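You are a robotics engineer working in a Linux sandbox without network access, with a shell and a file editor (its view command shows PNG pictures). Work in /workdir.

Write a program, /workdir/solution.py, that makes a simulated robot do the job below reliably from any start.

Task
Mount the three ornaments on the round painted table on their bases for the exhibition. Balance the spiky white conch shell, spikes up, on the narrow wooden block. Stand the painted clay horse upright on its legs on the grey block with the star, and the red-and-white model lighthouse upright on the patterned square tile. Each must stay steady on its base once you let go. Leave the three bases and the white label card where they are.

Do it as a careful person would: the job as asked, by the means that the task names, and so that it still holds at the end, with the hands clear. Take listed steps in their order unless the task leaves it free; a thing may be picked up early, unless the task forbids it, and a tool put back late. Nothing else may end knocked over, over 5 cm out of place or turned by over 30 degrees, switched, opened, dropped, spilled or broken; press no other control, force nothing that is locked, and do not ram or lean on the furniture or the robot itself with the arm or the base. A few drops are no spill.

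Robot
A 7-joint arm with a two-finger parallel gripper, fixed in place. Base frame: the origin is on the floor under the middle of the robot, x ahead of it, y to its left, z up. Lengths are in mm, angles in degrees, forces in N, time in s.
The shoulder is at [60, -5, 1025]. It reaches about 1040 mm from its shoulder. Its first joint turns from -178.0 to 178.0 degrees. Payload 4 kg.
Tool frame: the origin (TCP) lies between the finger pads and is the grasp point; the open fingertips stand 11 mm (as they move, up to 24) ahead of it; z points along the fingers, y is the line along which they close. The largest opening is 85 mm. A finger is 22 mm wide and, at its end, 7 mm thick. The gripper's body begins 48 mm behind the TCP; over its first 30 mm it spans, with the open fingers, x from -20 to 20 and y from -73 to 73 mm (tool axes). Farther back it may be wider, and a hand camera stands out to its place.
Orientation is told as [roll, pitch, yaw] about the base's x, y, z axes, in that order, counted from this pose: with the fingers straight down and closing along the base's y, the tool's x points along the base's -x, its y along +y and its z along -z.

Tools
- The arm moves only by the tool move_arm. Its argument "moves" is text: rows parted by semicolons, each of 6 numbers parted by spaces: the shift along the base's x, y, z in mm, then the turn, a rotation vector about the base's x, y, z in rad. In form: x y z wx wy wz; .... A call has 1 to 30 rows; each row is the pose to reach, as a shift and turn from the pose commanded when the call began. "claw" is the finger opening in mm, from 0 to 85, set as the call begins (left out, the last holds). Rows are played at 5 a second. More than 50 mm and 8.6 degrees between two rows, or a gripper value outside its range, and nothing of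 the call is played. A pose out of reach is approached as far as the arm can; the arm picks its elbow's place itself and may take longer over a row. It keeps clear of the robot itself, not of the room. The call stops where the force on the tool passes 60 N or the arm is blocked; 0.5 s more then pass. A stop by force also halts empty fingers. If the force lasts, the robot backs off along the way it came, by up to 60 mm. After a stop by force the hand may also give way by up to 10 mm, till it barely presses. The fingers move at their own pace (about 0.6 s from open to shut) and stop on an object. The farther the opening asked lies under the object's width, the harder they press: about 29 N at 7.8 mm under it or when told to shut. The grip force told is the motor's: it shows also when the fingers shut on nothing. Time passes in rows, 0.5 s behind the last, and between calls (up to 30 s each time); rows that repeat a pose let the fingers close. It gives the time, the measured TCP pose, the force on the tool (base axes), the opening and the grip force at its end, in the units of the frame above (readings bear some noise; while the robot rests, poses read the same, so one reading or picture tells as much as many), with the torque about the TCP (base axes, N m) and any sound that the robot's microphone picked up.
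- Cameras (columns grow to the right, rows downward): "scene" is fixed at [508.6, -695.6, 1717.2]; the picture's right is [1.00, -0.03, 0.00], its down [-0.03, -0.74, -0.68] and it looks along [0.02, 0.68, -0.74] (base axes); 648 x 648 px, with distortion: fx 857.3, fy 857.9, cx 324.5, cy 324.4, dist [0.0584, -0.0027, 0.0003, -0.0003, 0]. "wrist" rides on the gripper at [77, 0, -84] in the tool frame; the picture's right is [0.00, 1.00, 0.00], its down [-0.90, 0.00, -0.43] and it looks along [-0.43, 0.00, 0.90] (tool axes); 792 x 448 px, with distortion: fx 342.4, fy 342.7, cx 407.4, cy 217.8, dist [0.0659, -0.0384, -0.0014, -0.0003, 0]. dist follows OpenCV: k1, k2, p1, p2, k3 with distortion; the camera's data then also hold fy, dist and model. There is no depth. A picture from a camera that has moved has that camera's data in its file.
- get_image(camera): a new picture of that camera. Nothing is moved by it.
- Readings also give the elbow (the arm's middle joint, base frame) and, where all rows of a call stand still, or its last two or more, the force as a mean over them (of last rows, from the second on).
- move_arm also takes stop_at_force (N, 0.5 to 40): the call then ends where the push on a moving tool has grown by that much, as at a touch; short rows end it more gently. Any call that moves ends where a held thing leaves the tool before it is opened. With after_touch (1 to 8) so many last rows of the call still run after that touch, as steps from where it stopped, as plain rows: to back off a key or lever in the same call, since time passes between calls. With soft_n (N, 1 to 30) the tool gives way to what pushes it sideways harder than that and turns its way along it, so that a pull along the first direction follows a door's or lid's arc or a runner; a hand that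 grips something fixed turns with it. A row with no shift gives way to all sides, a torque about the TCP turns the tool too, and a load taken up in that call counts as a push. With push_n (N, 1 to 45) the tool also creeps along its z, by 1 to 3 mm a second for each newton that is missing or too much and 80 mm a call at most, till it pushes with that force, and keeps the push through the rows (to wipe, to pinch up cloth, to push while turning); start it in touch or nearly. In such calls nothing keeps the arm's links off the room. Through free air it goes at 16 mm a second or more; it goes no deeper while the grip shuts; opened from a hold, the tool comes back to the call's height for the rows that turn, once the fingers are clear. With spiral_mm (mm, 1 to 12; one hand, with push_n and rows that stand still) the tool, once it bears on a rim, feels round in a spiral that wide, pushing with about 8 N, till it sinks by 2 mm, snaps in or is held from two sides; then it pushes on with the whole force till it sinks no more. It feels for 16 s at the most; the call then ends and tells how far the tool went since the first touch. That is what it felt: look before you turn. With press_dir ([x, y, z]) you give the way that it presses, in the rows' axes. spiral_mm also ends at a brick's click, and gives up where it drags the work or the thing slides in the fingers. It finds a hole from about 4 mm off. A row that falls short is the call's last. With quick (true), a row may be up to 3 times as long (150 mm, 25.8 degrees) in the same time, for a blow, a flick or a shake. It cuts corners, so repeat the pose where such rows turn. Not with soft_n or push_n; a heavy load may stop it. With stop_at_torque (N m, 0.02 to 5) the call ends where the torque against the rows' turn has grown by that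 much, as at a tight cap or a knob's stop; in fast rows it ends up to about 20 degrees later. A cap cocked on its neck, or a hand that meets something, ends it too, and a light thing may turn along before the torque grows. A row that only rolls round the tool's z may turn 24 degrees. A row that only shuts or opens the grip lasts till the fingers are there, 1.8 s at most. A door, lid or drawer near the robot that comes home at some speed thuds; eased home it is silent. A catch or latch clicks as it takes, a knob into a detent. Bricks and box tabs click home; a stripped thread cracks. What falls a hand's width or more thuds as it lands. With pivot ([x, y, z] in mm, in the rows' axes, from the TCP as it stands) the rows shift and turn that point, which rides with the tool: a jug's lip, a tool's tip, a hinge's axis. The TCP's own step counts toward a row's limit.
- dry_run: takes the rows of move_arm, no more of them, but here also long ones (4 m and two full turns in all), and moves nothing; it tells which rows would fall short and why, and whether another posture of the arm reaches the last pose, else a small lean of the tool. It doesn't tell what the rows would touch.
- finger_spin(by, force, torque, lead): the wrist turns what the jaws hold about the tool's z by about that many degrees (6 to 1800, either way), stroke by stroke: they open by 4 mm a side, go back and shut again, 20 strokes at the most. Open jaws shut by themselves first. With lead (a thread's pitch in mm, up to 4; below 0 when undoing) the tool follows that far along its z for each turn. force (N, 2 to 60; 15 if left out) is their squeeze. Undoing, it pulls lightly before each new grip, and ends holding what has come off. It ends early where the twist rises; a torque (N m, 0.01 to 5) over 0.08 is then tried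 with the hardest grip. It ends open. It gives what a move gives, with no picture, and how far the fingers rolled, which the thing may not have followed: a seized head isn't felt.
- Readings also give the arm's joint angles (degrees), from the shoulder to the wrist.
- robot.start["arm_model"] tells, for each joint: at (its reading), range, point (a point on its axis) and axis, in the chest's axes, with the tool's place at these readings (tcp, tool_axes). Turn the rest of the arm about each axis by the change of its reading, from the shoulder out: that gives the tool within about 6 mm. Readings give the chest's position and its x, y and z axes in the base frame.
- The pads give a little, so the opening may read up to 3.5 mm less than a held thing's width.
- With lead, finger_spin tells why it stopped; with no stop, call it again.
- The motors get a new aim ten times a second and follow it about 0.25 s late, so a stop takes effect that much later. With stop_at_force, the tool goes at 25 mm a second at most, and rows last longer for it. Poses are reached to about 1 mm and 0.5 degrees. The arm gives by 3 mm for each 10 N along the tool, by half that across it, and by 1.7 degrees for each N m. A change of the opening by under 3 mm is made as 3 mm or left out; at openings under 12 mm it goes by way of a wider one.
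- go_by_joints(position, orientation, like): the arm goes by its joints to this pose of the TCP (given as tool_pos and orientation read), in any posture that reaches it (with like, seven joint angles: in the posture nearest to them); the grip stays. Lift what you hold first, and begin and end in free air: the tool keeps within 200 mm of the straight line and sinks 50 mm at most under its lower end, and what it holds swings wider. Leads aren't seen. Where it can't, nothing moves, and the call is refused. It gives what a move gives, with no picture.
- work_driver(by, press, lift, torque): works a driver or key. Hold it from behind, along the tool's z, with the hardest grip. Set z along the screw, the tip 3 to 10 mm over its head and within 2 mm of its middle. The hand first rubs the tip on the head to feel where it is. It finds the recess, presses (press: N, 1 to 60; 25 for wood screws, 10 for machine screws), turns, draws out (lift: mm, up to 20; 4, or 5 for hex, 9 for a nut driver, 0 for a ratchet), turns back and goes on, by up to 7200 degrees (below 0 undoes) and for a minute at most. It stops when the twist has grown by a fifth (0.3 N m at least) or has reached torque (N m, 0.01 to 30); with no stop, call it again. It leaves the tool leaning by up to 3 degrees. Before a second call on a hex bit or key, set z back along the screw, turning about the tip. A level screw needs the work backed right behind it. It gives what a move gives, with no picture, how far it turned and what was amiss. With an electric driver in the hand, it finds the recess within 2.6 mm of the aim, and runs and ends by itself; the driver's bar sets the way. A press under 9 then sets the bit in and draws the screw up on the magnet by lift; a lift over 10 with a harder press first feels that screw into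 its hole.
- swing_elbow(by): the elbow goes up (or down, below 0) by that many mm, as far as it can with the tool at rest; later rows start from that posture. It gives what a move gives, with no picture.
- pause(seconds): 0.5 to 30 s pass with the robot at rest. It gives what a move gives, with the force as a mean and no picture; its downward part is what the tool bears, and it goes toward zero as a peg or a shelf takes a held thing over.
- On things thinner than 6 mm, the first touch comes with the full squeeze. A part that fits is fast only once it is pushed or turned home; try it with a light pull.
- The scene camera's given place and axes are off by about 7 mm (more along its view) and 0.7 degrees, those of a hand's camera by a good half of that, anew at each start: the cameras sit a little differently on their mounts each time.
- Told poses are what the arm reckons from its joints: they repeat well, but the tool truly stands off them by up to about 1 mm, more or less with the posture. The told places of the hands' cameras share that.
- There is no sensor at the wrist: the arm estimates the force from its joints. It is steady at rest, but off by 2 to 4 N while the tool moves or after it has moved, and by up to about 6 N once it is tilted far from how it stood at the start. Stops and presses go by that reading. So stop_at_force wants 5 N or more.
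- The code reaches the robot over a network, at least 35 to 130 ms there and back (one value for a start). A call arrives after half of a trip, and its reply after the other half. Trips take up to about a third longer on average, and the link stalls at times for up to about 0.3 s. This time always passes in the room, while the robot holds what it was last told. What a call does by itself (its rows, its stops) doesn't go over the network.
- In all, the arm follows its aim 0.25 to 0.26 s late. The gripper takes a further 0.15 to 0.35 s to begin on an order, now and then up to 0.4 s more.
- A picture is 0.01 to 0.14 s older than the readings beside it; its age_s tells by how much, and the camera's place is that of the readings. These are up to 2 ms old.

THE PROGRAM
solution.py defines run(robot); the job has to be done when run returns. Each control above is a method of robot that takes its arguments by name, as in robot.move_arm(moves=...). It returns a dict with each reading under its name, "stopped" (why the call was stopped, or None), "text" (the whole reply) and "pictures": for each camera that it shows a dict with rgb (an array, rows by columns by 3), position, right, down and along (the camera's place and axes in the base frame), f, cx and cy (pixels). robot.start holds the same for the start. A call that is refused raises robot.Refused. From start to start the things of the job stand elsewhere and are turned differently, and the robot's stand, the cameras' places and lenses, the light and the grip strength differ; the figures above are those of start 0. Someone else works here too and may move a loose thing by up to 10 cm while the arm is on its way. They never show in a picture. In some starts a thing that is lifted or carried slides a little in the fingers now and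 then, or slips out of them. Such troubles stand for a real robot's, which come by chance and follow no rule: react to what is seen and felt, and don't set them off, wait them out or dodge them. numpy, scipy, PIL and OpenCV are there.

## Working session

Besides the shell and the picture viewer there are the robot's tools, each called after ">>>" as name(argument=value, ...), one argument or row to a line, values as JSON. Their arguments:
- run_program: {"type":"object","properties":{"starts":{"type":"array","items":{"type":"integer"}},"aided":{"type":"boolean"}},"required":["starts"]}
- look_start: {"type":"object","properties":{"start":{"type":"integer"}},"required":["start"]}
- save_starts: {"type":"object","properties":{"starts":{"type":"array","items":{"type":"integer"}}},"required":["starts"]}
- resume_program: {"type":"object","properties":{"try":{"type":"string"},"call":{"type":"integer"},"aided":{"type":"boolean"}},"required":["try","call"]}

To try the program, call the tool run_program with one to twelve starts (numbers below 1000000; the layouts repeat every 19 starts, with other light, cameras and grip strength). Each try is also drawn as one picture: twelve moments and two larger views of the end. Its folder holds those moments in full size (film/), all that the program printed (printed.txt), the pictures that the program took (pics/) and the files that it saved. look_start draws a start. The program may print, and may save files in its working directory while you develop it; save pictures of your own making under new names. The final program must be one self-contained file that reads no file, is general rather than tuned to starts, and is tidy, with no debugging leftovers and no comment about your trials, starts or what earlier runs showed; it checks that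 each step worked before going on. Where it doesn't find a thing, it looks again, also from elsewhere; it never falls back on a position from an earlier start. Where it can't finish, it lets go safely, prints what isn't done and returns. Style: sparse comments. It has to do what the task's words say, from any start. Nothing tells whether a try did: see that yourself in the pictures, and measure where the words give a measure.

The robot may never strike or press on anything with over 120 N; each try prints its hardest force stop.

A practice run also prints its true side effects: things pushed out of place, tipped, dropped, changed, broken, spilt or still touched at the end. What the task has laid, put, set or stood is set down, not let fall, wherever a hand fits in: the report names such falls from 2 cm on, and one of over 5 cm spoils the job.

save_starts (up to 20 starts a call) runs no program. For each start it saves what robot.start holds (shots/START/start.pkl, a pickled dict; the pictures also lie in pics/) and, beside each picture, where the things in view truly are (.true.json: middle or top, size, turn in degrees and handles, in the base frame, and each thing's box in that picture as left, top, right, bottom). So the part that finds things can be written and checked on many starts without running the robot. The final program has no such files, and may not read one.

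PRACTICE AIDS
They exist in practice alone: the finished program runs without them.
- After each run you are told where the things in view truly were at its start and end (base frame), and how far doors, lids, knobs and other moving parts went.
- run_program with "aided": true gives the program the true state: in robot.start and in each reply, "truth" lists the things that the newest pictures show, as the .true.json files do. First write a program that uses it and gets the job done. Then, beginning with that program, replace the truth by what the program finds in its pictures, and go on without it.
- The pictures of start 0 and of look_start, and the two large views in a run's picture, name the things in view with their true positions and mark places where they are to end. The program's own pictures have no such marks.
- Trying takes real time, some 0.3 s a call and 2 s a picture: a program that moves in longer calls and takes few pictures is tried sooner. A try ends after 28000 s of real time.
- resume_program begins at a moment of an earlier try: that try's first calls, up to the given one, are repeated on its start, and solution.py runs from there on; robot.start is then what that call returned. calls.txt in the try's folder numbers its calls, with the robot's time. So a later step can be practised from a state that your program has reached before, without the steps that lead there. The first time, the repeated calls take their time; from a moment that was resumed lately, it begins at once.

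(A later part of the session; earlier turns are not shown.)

View /workdir/runs/038_start509/film.png

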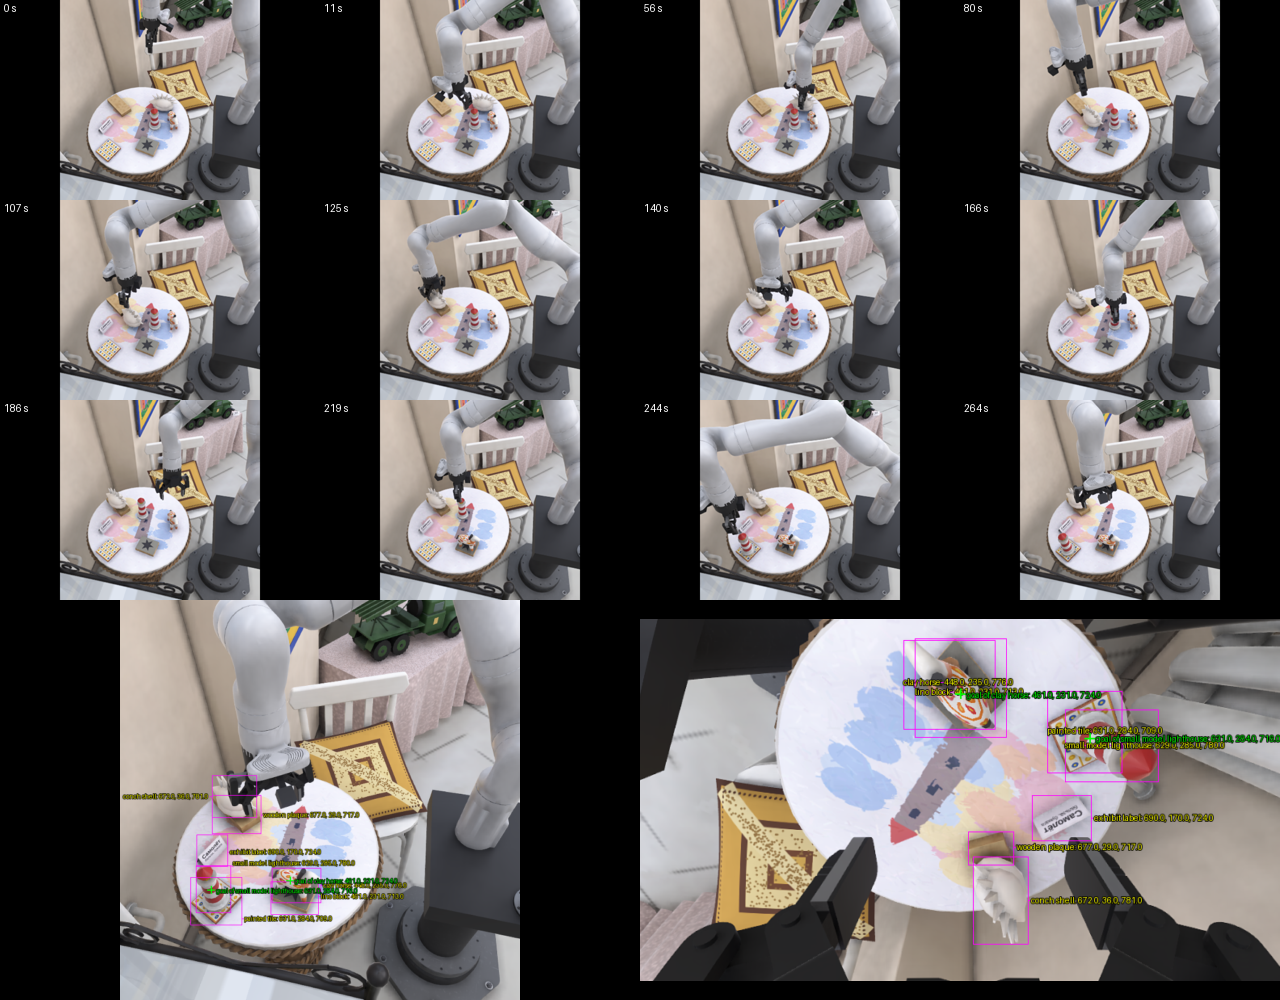

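View /workdir/v_a.png

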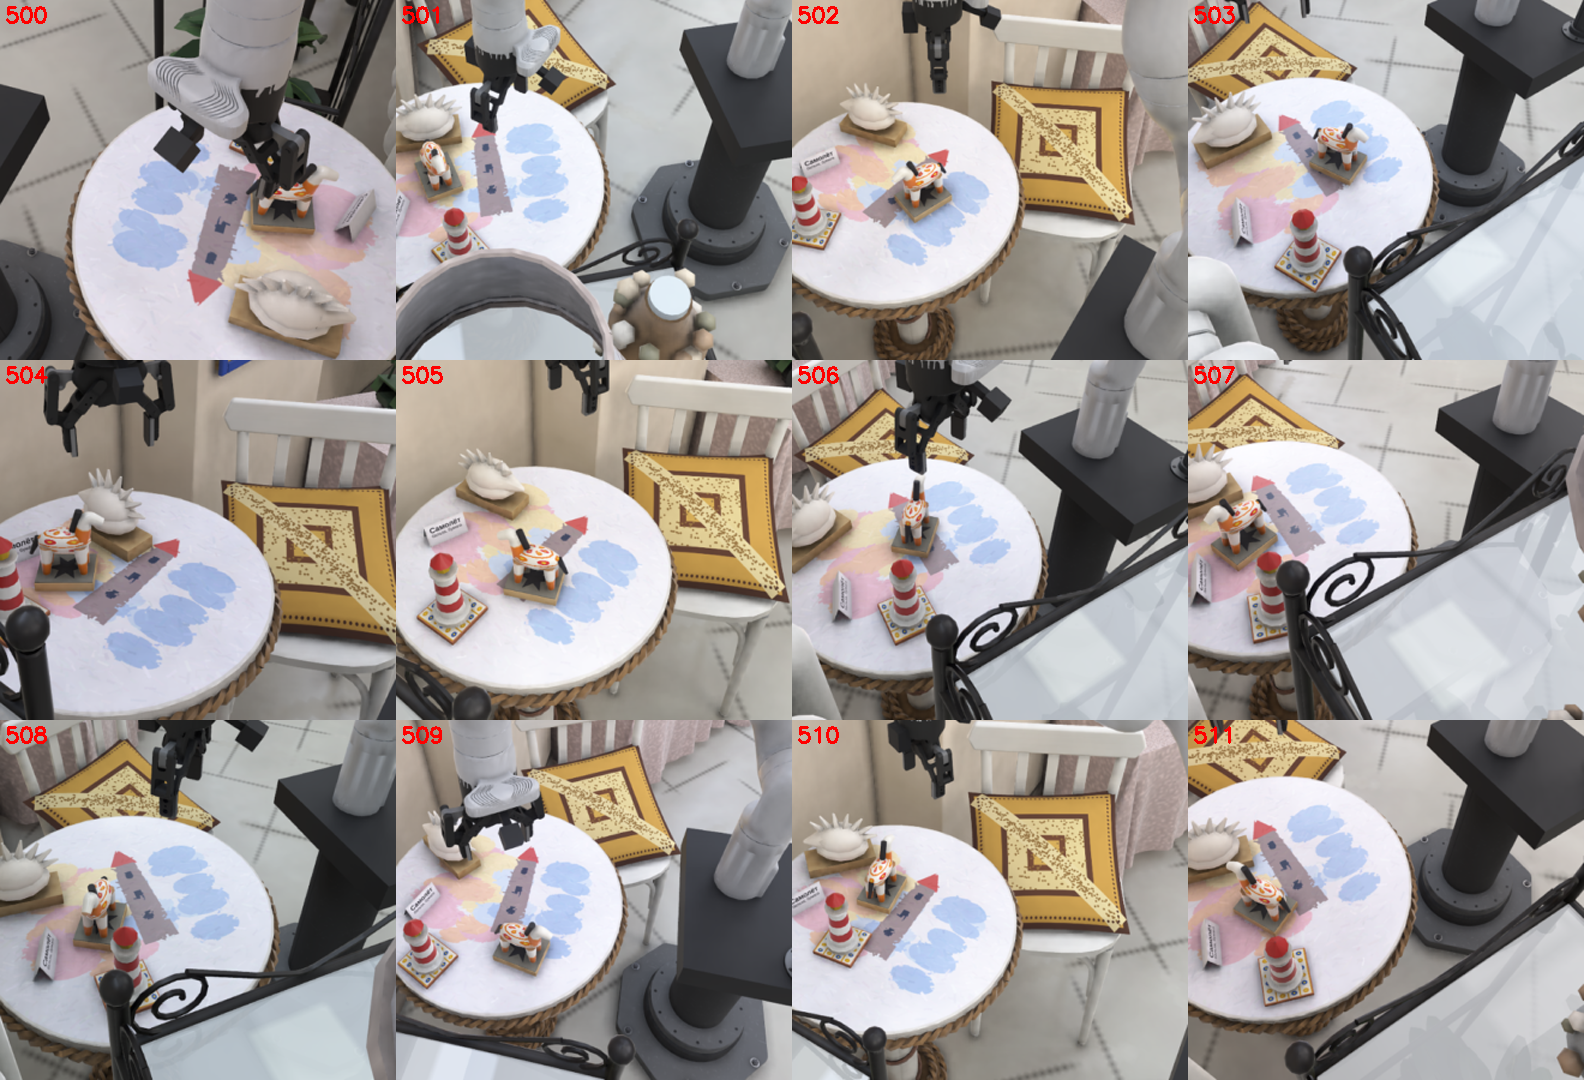

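>>> run_program(
  starts=[512,513,514,515,516,517,518,519,520,521,522,523],
)

```text
start 512: the program ran to its end; ended at 146 s after 76 calls; force stops 0; side effects: none; picture: runs/039_start512/film.png
truly, at the start (base frame, mm): clay horse middle [565.0, 240.0, 760.0], turned 45.0 degrees; lino block middle [696.0, 103.0, 713.0], turned -71.0 degrees; small model lighthouse middle [554.0, 139.0, 772.0], turned -25.0 degrees; painted tile middle [695.0, 268.0, 709.0], turned 6.0 degrees; conch shell middle [585.0, -10.0, 757.0], turned 180.0 degrees; wooden plaque middle [831.0, 40.0, 717.0], turned -32.0 degrees
truly, at the end (base frame, mm): clay horse middle [704.0, 106.0, 776.0], turned 19.0 degrees; lino block middle [696.0, 103.0, 713.0], turned -71.0 degrees; small model lighthouse middle [696.0, 269.0, 780.0], turned -17.0 degrees; painted tile middle [695.0, 268.0, 709.0], turned 6.0 degrees; conch shell middle [830.0, 38.0, 781.0], turned -121.0 degrees; wooden plaque middle [831.0, 40.0, 717.0], turned -32.0 degrees; exhibit label middle [840.0, 170.0, 724.0], turned -110.0 degrees
All three ornaments stand on their bases.

start 513: the program ran to its end; ended at 188 s after 92 calls; force stops 0; side effects: none; picture: runs/039_start513/film.png
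truly, at the start (base frame, mm): clay horse middle [610.0, 199.0, 760.0], turned -168.0 degrees; lino block middle [626.0, 46.0, 713.0], turned -157.0 degrees; small model lighthouse middle [511.0, 40.0, 772.0], turned 135.0 degrees; painted tile middle [752.0, 136.0, 709.0], turned -97.0 degrees; conch shell middle [585.0, -60.0, 757.0], turned 180.0 degrees; wooden plaque middle [789.0, -13.0, 717.0], turned 48.0 degrees; decorated bottle middle [530.0, 570.0, 1087.0], turned -140.0 degrees
truly, at the end (base frame, mm): clay horse middle [622.0, 57.0, 776.0], turned 113.0 degrees; lino block middle [626.0, 46.0, 713.0], turned -157.0 degrees; small model lighthouse middle [752.0, 135.0, 780.0], turned 144.0 degrees; painted tile middle [752.0, 136.0, 709.0], turned -97.0 degrees; conch shell middle [786.0, -10.0, 781.0], turned 138.0 degrees; wooden plaque middle [789.0, -13.0, 717.0], turned 48.0 degrees; exhibit label middle [840.0, 120.0, 724.0], turned -110.0 degrees
Looking again: the conch shell is not where it was.
All three ornaments stand on their bases.

start 514: the program ran to its end; ended at 187 s after 95 calls; force stops 0; side effects: none; picture: runs/039_start514/film.png
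truly, at the start (base frame, mm): clay horse middle [422.0, 239.0, 760.0], turned 119.0 degrees; lino block middle [577.0, 156.0, 713.0], turned -153.0 degrees; small model lighthouse middle [454.0, 131.0, 772.0], turned -150.0 degrees; painted tile middle [606.0, 316.0, 709.0], turned -110.0 degrees; conch shell middle [485.0, 40.0, 757.0], turned 180.0 degrees; wooden plaque middle [670.0, 40.0, 717.0], turned -90.0 degrees
truly, at the end (base frame, mm): clay horse middle [572.0, 166.0, 776.0], turned 116.0 degrees; lino block middle [577.0, 156.0, 713.0], turned -153.0 degrees; small model lighthouse middle [607.0, 317.0, 780.0], turned 154.0 degrees; painted tile middle [606.0, 316.0, 709.0], turned -110.0 degrees; conch shell middle [670.0, 40.0, 781.0], turned 180.0 degrees; wooden plaque middle [670.0, 40.0, 717.0], turned -90.0 degrees; exhibit label middle [740.0, 220.0, 724.0], turned -110.0 degrees; near radiator valve middle [875.0, 364.0, 1036.0], turned to 0.0 degrees (shut 0.0, open 180.0)
truly, parts that move: near radiator valve turns from 0 (shut) to 180 (open) degrees: 0 at the start, 0 to 0 on the way, 0 at the end
Looking again: the lighthouse slipped out of the fingers.
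All three ornaments stand on their bases.

start 515: the program ran to its end; ended at 313 s after 155 calls; force stops 0; side effects: none; picture: runs/039_start515/film.png
truly, at the start (base frame, mm): clay horse middle [529.0, 183.0, 760.0], turned 74.0 degrees; lino block middle [754.0, 60.0, 713.0], turned -173.0 degrees; small model lighthouse middle [547.0, 64.0, 772.0], turned -24.0 degrees; painted tile middle [725.0, 197.0, 709.0], turned -77.0 degrees; conch shell middle [585.0, -60.0, 757.0], turned 180.0 degrees; wooden plaque middle [770.0, -60.0, 717.0], turned -90.0 degrees; decorated bottle middle [530.0, 570.0, 1087.0], turned -140.0 degrees; exhibit label middle [840.0, 120.0, 724.0], turned -110.0 degrees
truly, at the end (base frame, mm): clay horse middle [753.0, 72.0, 776.0], turned 97.0 degrees; lino block middle [754.0, 60.0, 713.0], turned -173.0 degrees; small model lighthouse middle [723.0, 197.0, 780.0], turned -10.0 degrees; painted tile middle [725.0, 197.0, 709.0], turned -77.0 degrees; conch shell middle [771.0, -62.0, 781.0], turned 177.0 degrees; wooden plaque middle [772.0, -61.0, 717.0], turned -90.0 degrees; exhibit label middle [840.0, 120.0, 724.0], turned -110.0 degrees; near radiator valve middle [975.0, 264.0, 1036.0], turned to 0.0 degrees (shut 0.0, open 180.0)
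truly, parts that move: near radiator valve turns from 0 (shut) to 180 (open) degrees: 0 at the start, 0 to 0 on the way, 0 at the end
Looking again: the conch shell is not where it was.
Looking again: the ornament slipped out of the fingers.
Looking again: the ornament slipped out of the fingers.
Looking again: the ornament slipped out of the fingers.
Looking again: the lighthouse slid down in the fingers.
All three ornaments stand on their bases.

start 516: the program ran to its end; ended at 237 s after 118 calls; force stops 0; side effects: none; picture: runs/039_start516/film.png
truly, at the start (base frame, mm): clay horse middle [487.0, 284.0, 760.0], turned 64.0 degrees; lino block middle [627.0, 143.0, 713.0], turned -82.0 degrees; small model lighthouse middle [500.0, 145.0, 772.0], turned 131.0 degrees; painted tile middle [611.0, 255.0, 709.0], turned 41.0 degrees; conch shell middle [485.0, -10.0, 757.0], turned 180.0 degrees; wooden plaque middle [670.0, -10.0, 717.0], turned -90.0 degrees
truly, at the end (base frame, mm): clay horse middle [638.0, 144.0, 776.0], turned 7.0 degrees; lino block middle [627.0, 143.0, 713.0], turned -82.0 degrees; small model lighthouse middle [610.0, 256.0, 780.0], turned 137.0 degrees; painted tile middle [611.0, 255.0, 709.0], turned 41.0 degrees; conch shell middle [671.0, -10.0, 781.0], turned -179.0 degrees; wooden plaque middle [670.0, -10.0, 717.0], turned -90.0 degrees; exhibit label middle [740.0, 170.0, 724.0], turned -110.0 degrees
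Looking again: the conch shell is not where it was.
Looking again: the clay horse is not where it was.
All three ornaments stand on their bases.

start 517: the program ran to its end; ended at 143 s after 72 calls; force stops 0; side effects: none; picture: runs/039_start517/film.png
truly, at the start (base frame, mm): clay horse middle [544.0, 231.0, 760.0], turned 10.0 degrees; lino block middle [629.0, 93.0, 713.0], turned -62.0 degrees; small model lighthouse middle [484.0, 137.0, 772.0], turned -162.0 degrees; painted tile middle [665.0, 246.0, 709.0], turned 81.0 degrees; conch shell middle [535.0, -10.0, 757.0], turned 180.0 degrees; wooden plaque middle [720.0, -10.0, 717.0], turned -90.0 degrees; decorated bottle middle [480.0, 620.0, 1087.0], turned -140.0 degrees; exhibit label middle [790.0, 170.0, 724.0], turned -110.0 degrees; near radiator valve middle [925.0, 314.0, 1036.0], turned to 0.0 degrees (shut 0.0, open 180.0)
truly, at the end (base frame, mm): clay horse middle [638.0, 99.0, 776.0], turned 29.0 degrees; lino block middle [629.0, 93.0, 713.0], turned -62.0 degrees; small model lighthouse middle [665.0, 246.0, 780.0], turned -162.0 degrees; painted tile middle [665.0, 246.0, 709.0], turned 81.0 degrees; conch shell middle [720.0, -10.0, 781.0], turned -179.0 degrees; wooden plaque middle [720.0, -10.0, 717.0], turned -90.0 degrees; exhibit label middle [790.0, 170.0, 724.0], turned -110.0 degrees
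truly, parts that move: near radiator valve turns from 0 (shut) to 180 (open) degrees: 0 at the start, 0 to 0 on the way, 0 at the end
All three ornaments stand on their bases.

start 518: the program ran to its end; ended at 146 s after 73 calls; force stops 0; side effects: none; picture: runs/039_start518/film.png
truly, at the start (base frame, mm): clay horse middle [532.0, 177.0, 760.0], turned 58.0 degrees; lino block middle [626.0, 46.0, 713.0], turned 60.0 degrees; small model lighthouse middle [500.0, 55.0, 772.0], turned -112.0 degrees; painted tile middle [672.0, 232.0, 709.0], turned 7.0 degrees; conch shell middle [535.0, -60.0, 757.0], turned 180.0 degrees; wooden plaque middle [771.0, -4.0, 717.0], turned -126.0 degrees
truly, at the end (base frame, mm): clay horse middle [636.0, 39.0, 776.0], turned -30.0 degrees; lino block middle [626.0, 46.0, 713.0], turned 60.0 degrees; small model lighthouse middle [673.0, 232.0, 780.0], turned -102.0 degrees; painted tile middle [672.0, 232.0, 709.0], turned 7.0 degrees; conch shell middle [771.0, -5.0, 781.0], turned 145.0 degrees; wooden plaque middle [771.0, -4.0, 717.0], turned -125.0 degrees; exhibit label middle [790.0, 120.0, 724.0], turned -110.0 degrees
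All three ornaments stand on their bases.

start 519: the program ran to its end; ended at 140 s after 74 calls; force stops 0; side effects: none; picture: runs/039_start519/film.png
truly, at the start (base frame, mm): clay horse middle [441.0, 230.0, 760.0], turned 81.0 degrees; lino block middle [584.0, 147.0, 713.0], turned 104.0 degrees; small model lighthouse middle [460.0, 89.0, 772.0], turned -167.0 degrees; painted tile middle [528.0, 266.0, 709.0], turned 78.0 degrees; conch shell middle [435.0, -10.0, 757.0], turned 180.0 degrees; wooden plaque middle [620.0, -10.0, 717.0], turned -90.0 degrees; exhibit label middle [690.0, 170.0, 724.0], turned -110.0 degrees
truly, at the end (base frame, mm): clay horse middle [594.0, 149.0, 776.0], turned 14.0 degrees; lino block middle [584.0, 147.0, 713.0], turned 104.0 degrees; small model lighthouse middle [527.0, 265.0, 780.0], turned -157.0 degrees; painted tile middle [528.0, 266.0, 709.0], turned 78.0 degrees; conch shell middle [620.0, -11.0, 781.0], turned 180.0 degrees; wooden plaque middle [620.0, -10.0, 717.0], turned -90.0 degrees; exhibit label middle [690.0, 170.0, 724.0], turned -110.0 degrees
All three ornaments stand on their bases.

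start 520: the program ran to its end; ended at 228 s after 112 calls; force stops 0; side effects: none; picture: runs/039_start520/film.png
truly, at the start (base frame, mm): clay horse middle [605.0, 278.0, 760.0], turned 174.0 degrees; lino block middle [754.0, 150.0, 713.0], turned -167.0 degrees; small model lighthouse middle [559.0, 187.0, 772.0], turned 178.0 degrees; painted tile middle [726.0, 319.0, 709.0], turned 120.0 degrees; conch shell middle [527.0, 88.0, 757.0], turned 174.0 degrees; wooden plaque middle [770.0, 40.0, 717.0], turned -90.0 degrees
truly, at the end (base frame, mm): clay horse middle [756.0, 141.0, 776.0], turned -77.0 degrees; lino block middle [754.0, 150.0, 713.0], turned -167.0 degrees; small model lighthouse middle [725.0, 322.0, 780.0], turned -175.0 degrees; painted tile middle [726.0, 319.0, 709.0], turned 120.0 degrees; conch shell middle [774.0, 42.0, 781.0], turned 179.0 degrees; wooden plaque middle [775.0, 39.0, 717.0], turned -91.0 degrees; exhibit label middle [840.0, 220.0, 724.0], turned -110.0 degrees
Looking again: the conch shell is not where it was.
Looking again: the ornament slipped out of the fingers.
All three ornaments stand on their bases.

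start 521: the program ran to its end; ended at 149 s after 74 calls; force stops 0; side effects: none; picture: runs/039_start521/film.png
truly, at the start (base frame, mm): clay horse middle [504.0, 156.0, 760.0], turned 150.0 degrees; lino block middle [509.0, 7.0, 713.0], turned 165.0 degrees; small model lighthouse middle [410.0, -13.0, 772.0], turned -92.0 degrees; painted tile middle [632.0, 182.0, 709.0], turned -156.0 degrees; conch shell middle [485.0, -110.0, 757.0], turned 180.0 degrees; wooden plaque middle [725.0, -75.0, 717.0], turned 106.0 degrees; decorated bottle middle [430.0, 520.0, 1087.0], turned -140.0 degrees; near radiator valve middle [875.0, 214.0, 1036.0], turned to 0.0 degrees (shut 0.0, open 180.0); exhibit label middle [740.0, 70.0, 724.0], turned -110.0 degrees
truly, at the end (base frame, mm): clay horse middle [514.0, 21.0, 776.0], turned 75.0 degrees; lino block middle [509.0, 7.0, 713.0], turned 165.0 degrees; small model lighthouse middle [632.0, 183.0, 780.0], turned -72.0 degrees; painted tile middle [632.0, 182.0, 709.0], turned -156.0 degrees; conch shell middle [725.0, -75.0, 781.0], turned -164.0 degrees; wooden plaque middle [725.0, -75.0, 717.0], turned 106.0 degrees; exhibit label middle [740.0, 70.0, 724.0], turned -110.0 degrees; near radiator valve middle [875.0, 214.0, 1036.0], turned to 0.0 degrees (shut 0.0, open 180.0)
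truly, parts that move: near radiator valve turns from 0 (shut) to 180 (open) degrees: 0 at the start, 0 to 0 on the way, 0 at the end
All three ornaments stand on their bases.

start 522: the program ran to its end; ended at 156 s after 78 calls; force stops 0; side effects: none; picture: runs/039_start522/film.png
truly, at the start (base frame, mm): clay horse middle [577.0, 250.0, 760.0], turned 180.0 degrees; lino block middle [624.0, 149.0, 713.0], turned -154.0 degrees; small model lighthouse middle [520.0, 130.0, 772.0], turned 180.0 degrees; painted tile middle [776.0, 289.0, 709.0], turned 115.0 degrees; conch shell middle [597.0, 23.0, 757.0], turned -179.0 degrees; wooden plaque middle [770.0, -10.0, 717.0], turned -90.0 degrees; decorated bottle middle [530.0, 620.0, 1087.0], turned -140.0 degrees
truly, at the end (base frame, mm): clay horse middle [616.0, 161.0, 776.0], turned 116.0 degrees; lino block middle [624.0, 149.0, 713.0], turned -154.0 degrees; small model lighthouse middle [776.0, 289.0, 780.0], turned 170.0 degrees; painted tile middle [776.0, 289.0, 709.0], turned 115.0 degrees; conch shell middle [770.0, -10.0, 781.0], turned -180.0 degrees; wooden plaque middle [770.0, -10.0, 717.0], turned -90.0 degrees; exhibit label middle [840.0, 170.0, 724.0], turned -110.0 degrees; near radiator valve middle [975.0, 314.0, 1036.0], turned to 0.0 degrees (shut 0.0, open 180.0); decorated bottle middle [530.0, 620.0, 1087.0], turned -140.0 degrees
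truly, parts that move: near radiator valve turns from 0 (shut) to 180 (open) degrees: 0 at the start, 0 to 0 on the way, 0 at the end
All three ornaments stand on their bases.

start 523: the program ran to its end; ended at 189 s after 95 calls; force stops 0; side effects: none; picture: runs/039_start523/film.png
truly, at the start (base frame, mm): clay horse middle [513.0, 290.0, 760.0], turned -48.0 degrees; lino block middle [640.0, 205.0, 713.0], turned 127.0 degrees; small model lighthouse middle [514.0, 194.0, 772.0], turned 7.0 degrees; painted tile middle [640.0, 320.0, 709.0], turned 180.0 degrees; conch shell middle [484.0, 71.0, 757.0], turned 175.0 degrees; wooden plaque middle [651.0, 86.0, 717.0], turned -95.0 degrees
truly, at the end (base frame, mm): clay horse middle [636.0, 202.0, 776.0], turned -142.0 degrees; lino block middle [640.0, 205.0, 713.0], turned 127.0 degrees; small model lighthouse middle [639.0, 321.0, 780.0], turned 23.0 degrees; painted tile middle [640.0, 320.0, 709.0], turned 180.0 degrees; conch shell middle [651.0, 87.0, 781.0], turned 175.0 degrees; wooden plaque middle [651.0, 86.0, 717.0], turned -95.0 degrees; exhibit label middle [740.0, 220.0, 724.0], turned -110.0 degrees
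Looking again: the ornament slipped out of the fingers.
All three ornaments stand on their bases.
```

```bash
cd /workdir && cmp solution.py runs/039_start523/solution.py && cmp solution.py runs/038_start500/solution.py && echo "file is the one tried"
grep -c "slipped out\|slid down" runs/03[89]_start*/printed.txt | grep -v ":0"; cat runs/03[89]_start*/printed.txt | sort | uniq -c
echo ---; sed -n 1,20p solution.py; grep -n -i "open(\|pickle\|truth\|imread\|imwrite\|np.load\|sleep\|trial\|debug\|print(" solution.py; grep -n '#' solution.py | grep -v -- '-----'
python3 - <<'E'
import ast,re,cv2,numpy as np,glob
s=open('solution.py').read(); t=ast.parse(s)
names=[n.name for n in ast.walk(t) if isinstance(n,(ast.FunctionDef,ast.ClassDef))]+[a.asname or a.name for n in ast.walk(t) if isinstance(n,(ast.Import,ast.ImportFrom)) for a in n.names]
print('unused:',[n for n in names if len(re.findall(r'\b'+n+r'\b',s))<2])
ims=[]
for k in range(512,524):
    f=sorted(glob.glob(f'runs/039_start{k}/film/*.png'))[-1]
    im=cv2.imread(f)[60:400,120:520].copy()
    cv2.putText(im,str(k),(5,22),0,.7,(0,0,255),2); ims.append(im)
cv2.imwrite('v_b.png',np.vstack([np.hstack(ims[i:i+4]) for i in (0,4,8)]))
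E
```

```text
file is the one tried
runs/038_start506/printed.txt:1
runs/038_start509/printed.txt:2
runs/039_start514/printed.txt:1
runs/039_start515/printed.txt:4
runs/039_start520/printed.txt:1
runs/039_start523/printed.txt:1
     24 All three ornaments stand on their bases.
      1 Looking again: the clay horse is not where it was.
      6 Looking again: the conch shell is not where it was.
      1 Looking again: the lighthouse slid down in the fingers.
      1 Looking again: the lighthouse slipped out of the fingers.
      8 Looking again: the ornament slipped out of the fingers.
---
"""Mounts the conch, the horse and the lighthouse on their bases.

Things are found by fitting convex-part models to the wrist camera's pictures.
Lengths are in mm and angles in degrees; poses are 4 x 4 matrices in the base frame.
"""
import contextlib
import functools
import itertools

import cv2
import numpy as np
from scipy import ndimage
from scipy.spatial import ConvexHull
from scipy.spatial.transform import Rotation

TABLE_Z = 705.0
TABLE_RADIUS = 252.0
SHOULDER = np.array([60.0, -5.0, 1025.0])
UP = np.array([0.0, 0.0, 1.0])

333:    def misses(trial):
334:        ways = np.einsum("nkij,nkj->nki", axes, rays @ Rotation.from_rotvec(trial[3:]).as_matrix().T)
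335:        starts = eyes + axes @ trial[:3]
1296:                print(f"Looking again: {trouble}.")
1307:    print("Not mounted: " + ", ".join(missing) + "." if missing else "All three ornaments stand on their bases.")
102:# Blobs of share, lightness, its spread, redness and yellowness, as log ratios to the table's white.
379:        # Overexposure hides the tint, but shade on the unpainted rim shows it roughly.
849:        # The pads may square up a thing that they take askew.
979:    # The conch rolls upright by itself, so it may be let go leaning where the block is far away.
1092:    # What has room to slide down in the fingers needs headroom for that.
1109:        # Ground that is higher under one flank than under the other would roll the thing over if it fell.
1147:        # The conch only stays in the fingers when they reach as deep as its spikes allow.
1192:        # The fingers can catch a slipping lighthouse by its roof, and must not drag its foot into anything then.
unused: []
```

View /workdir/v_b.png

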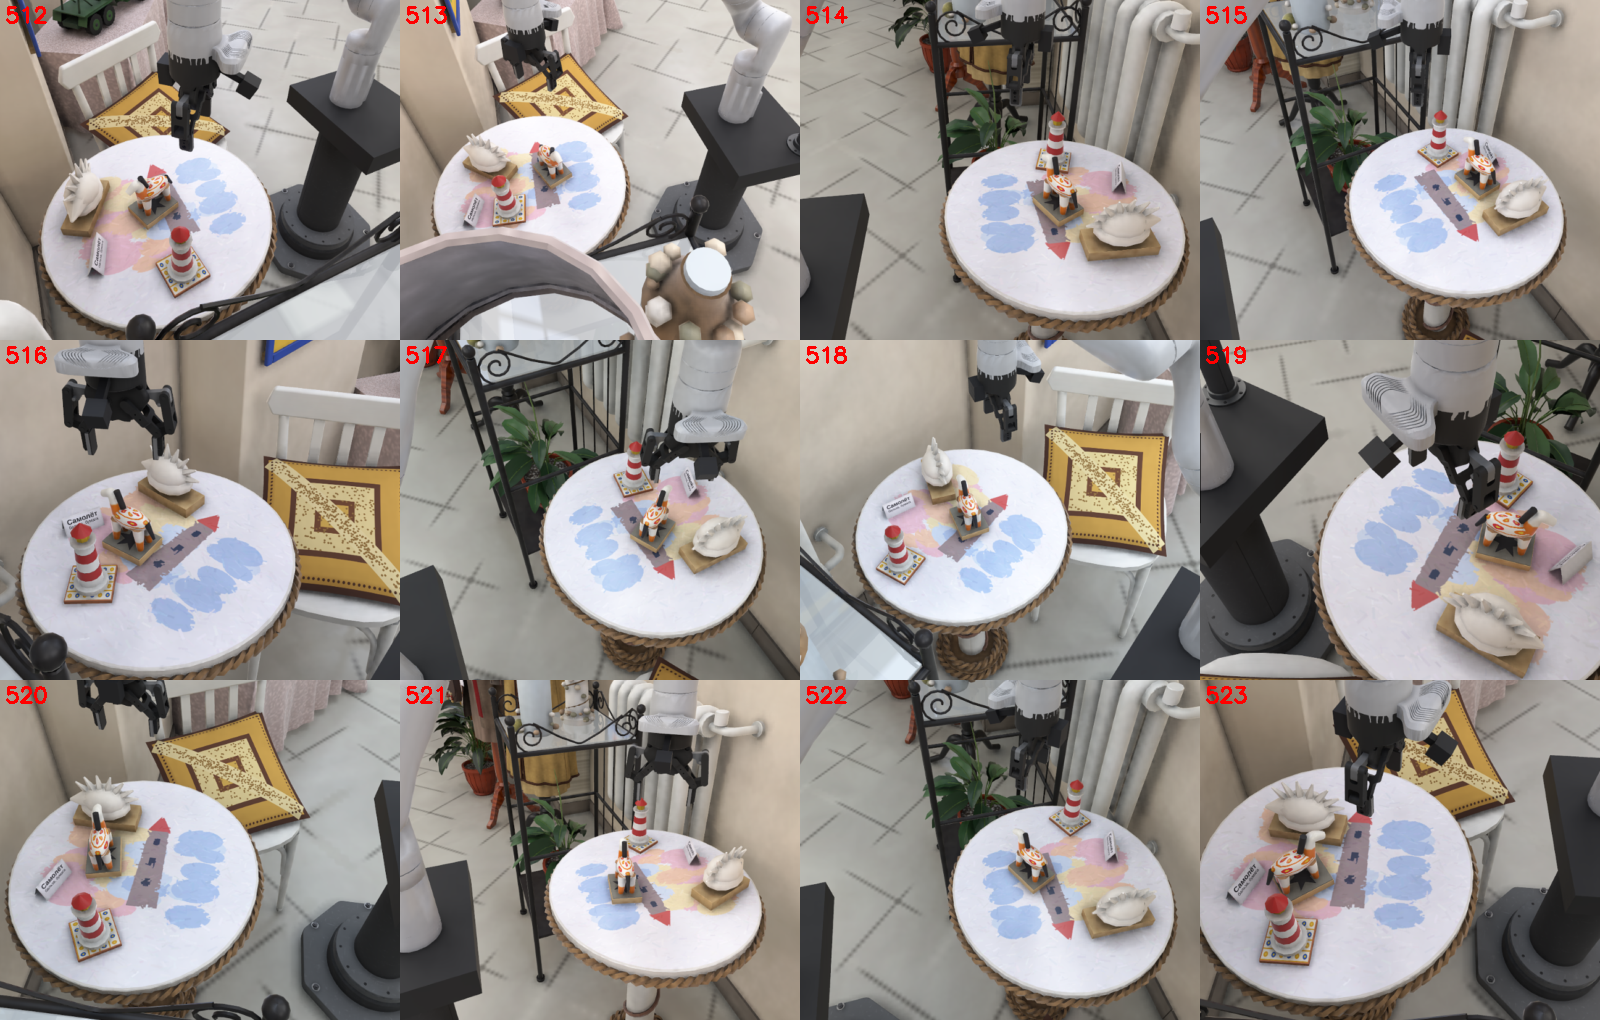

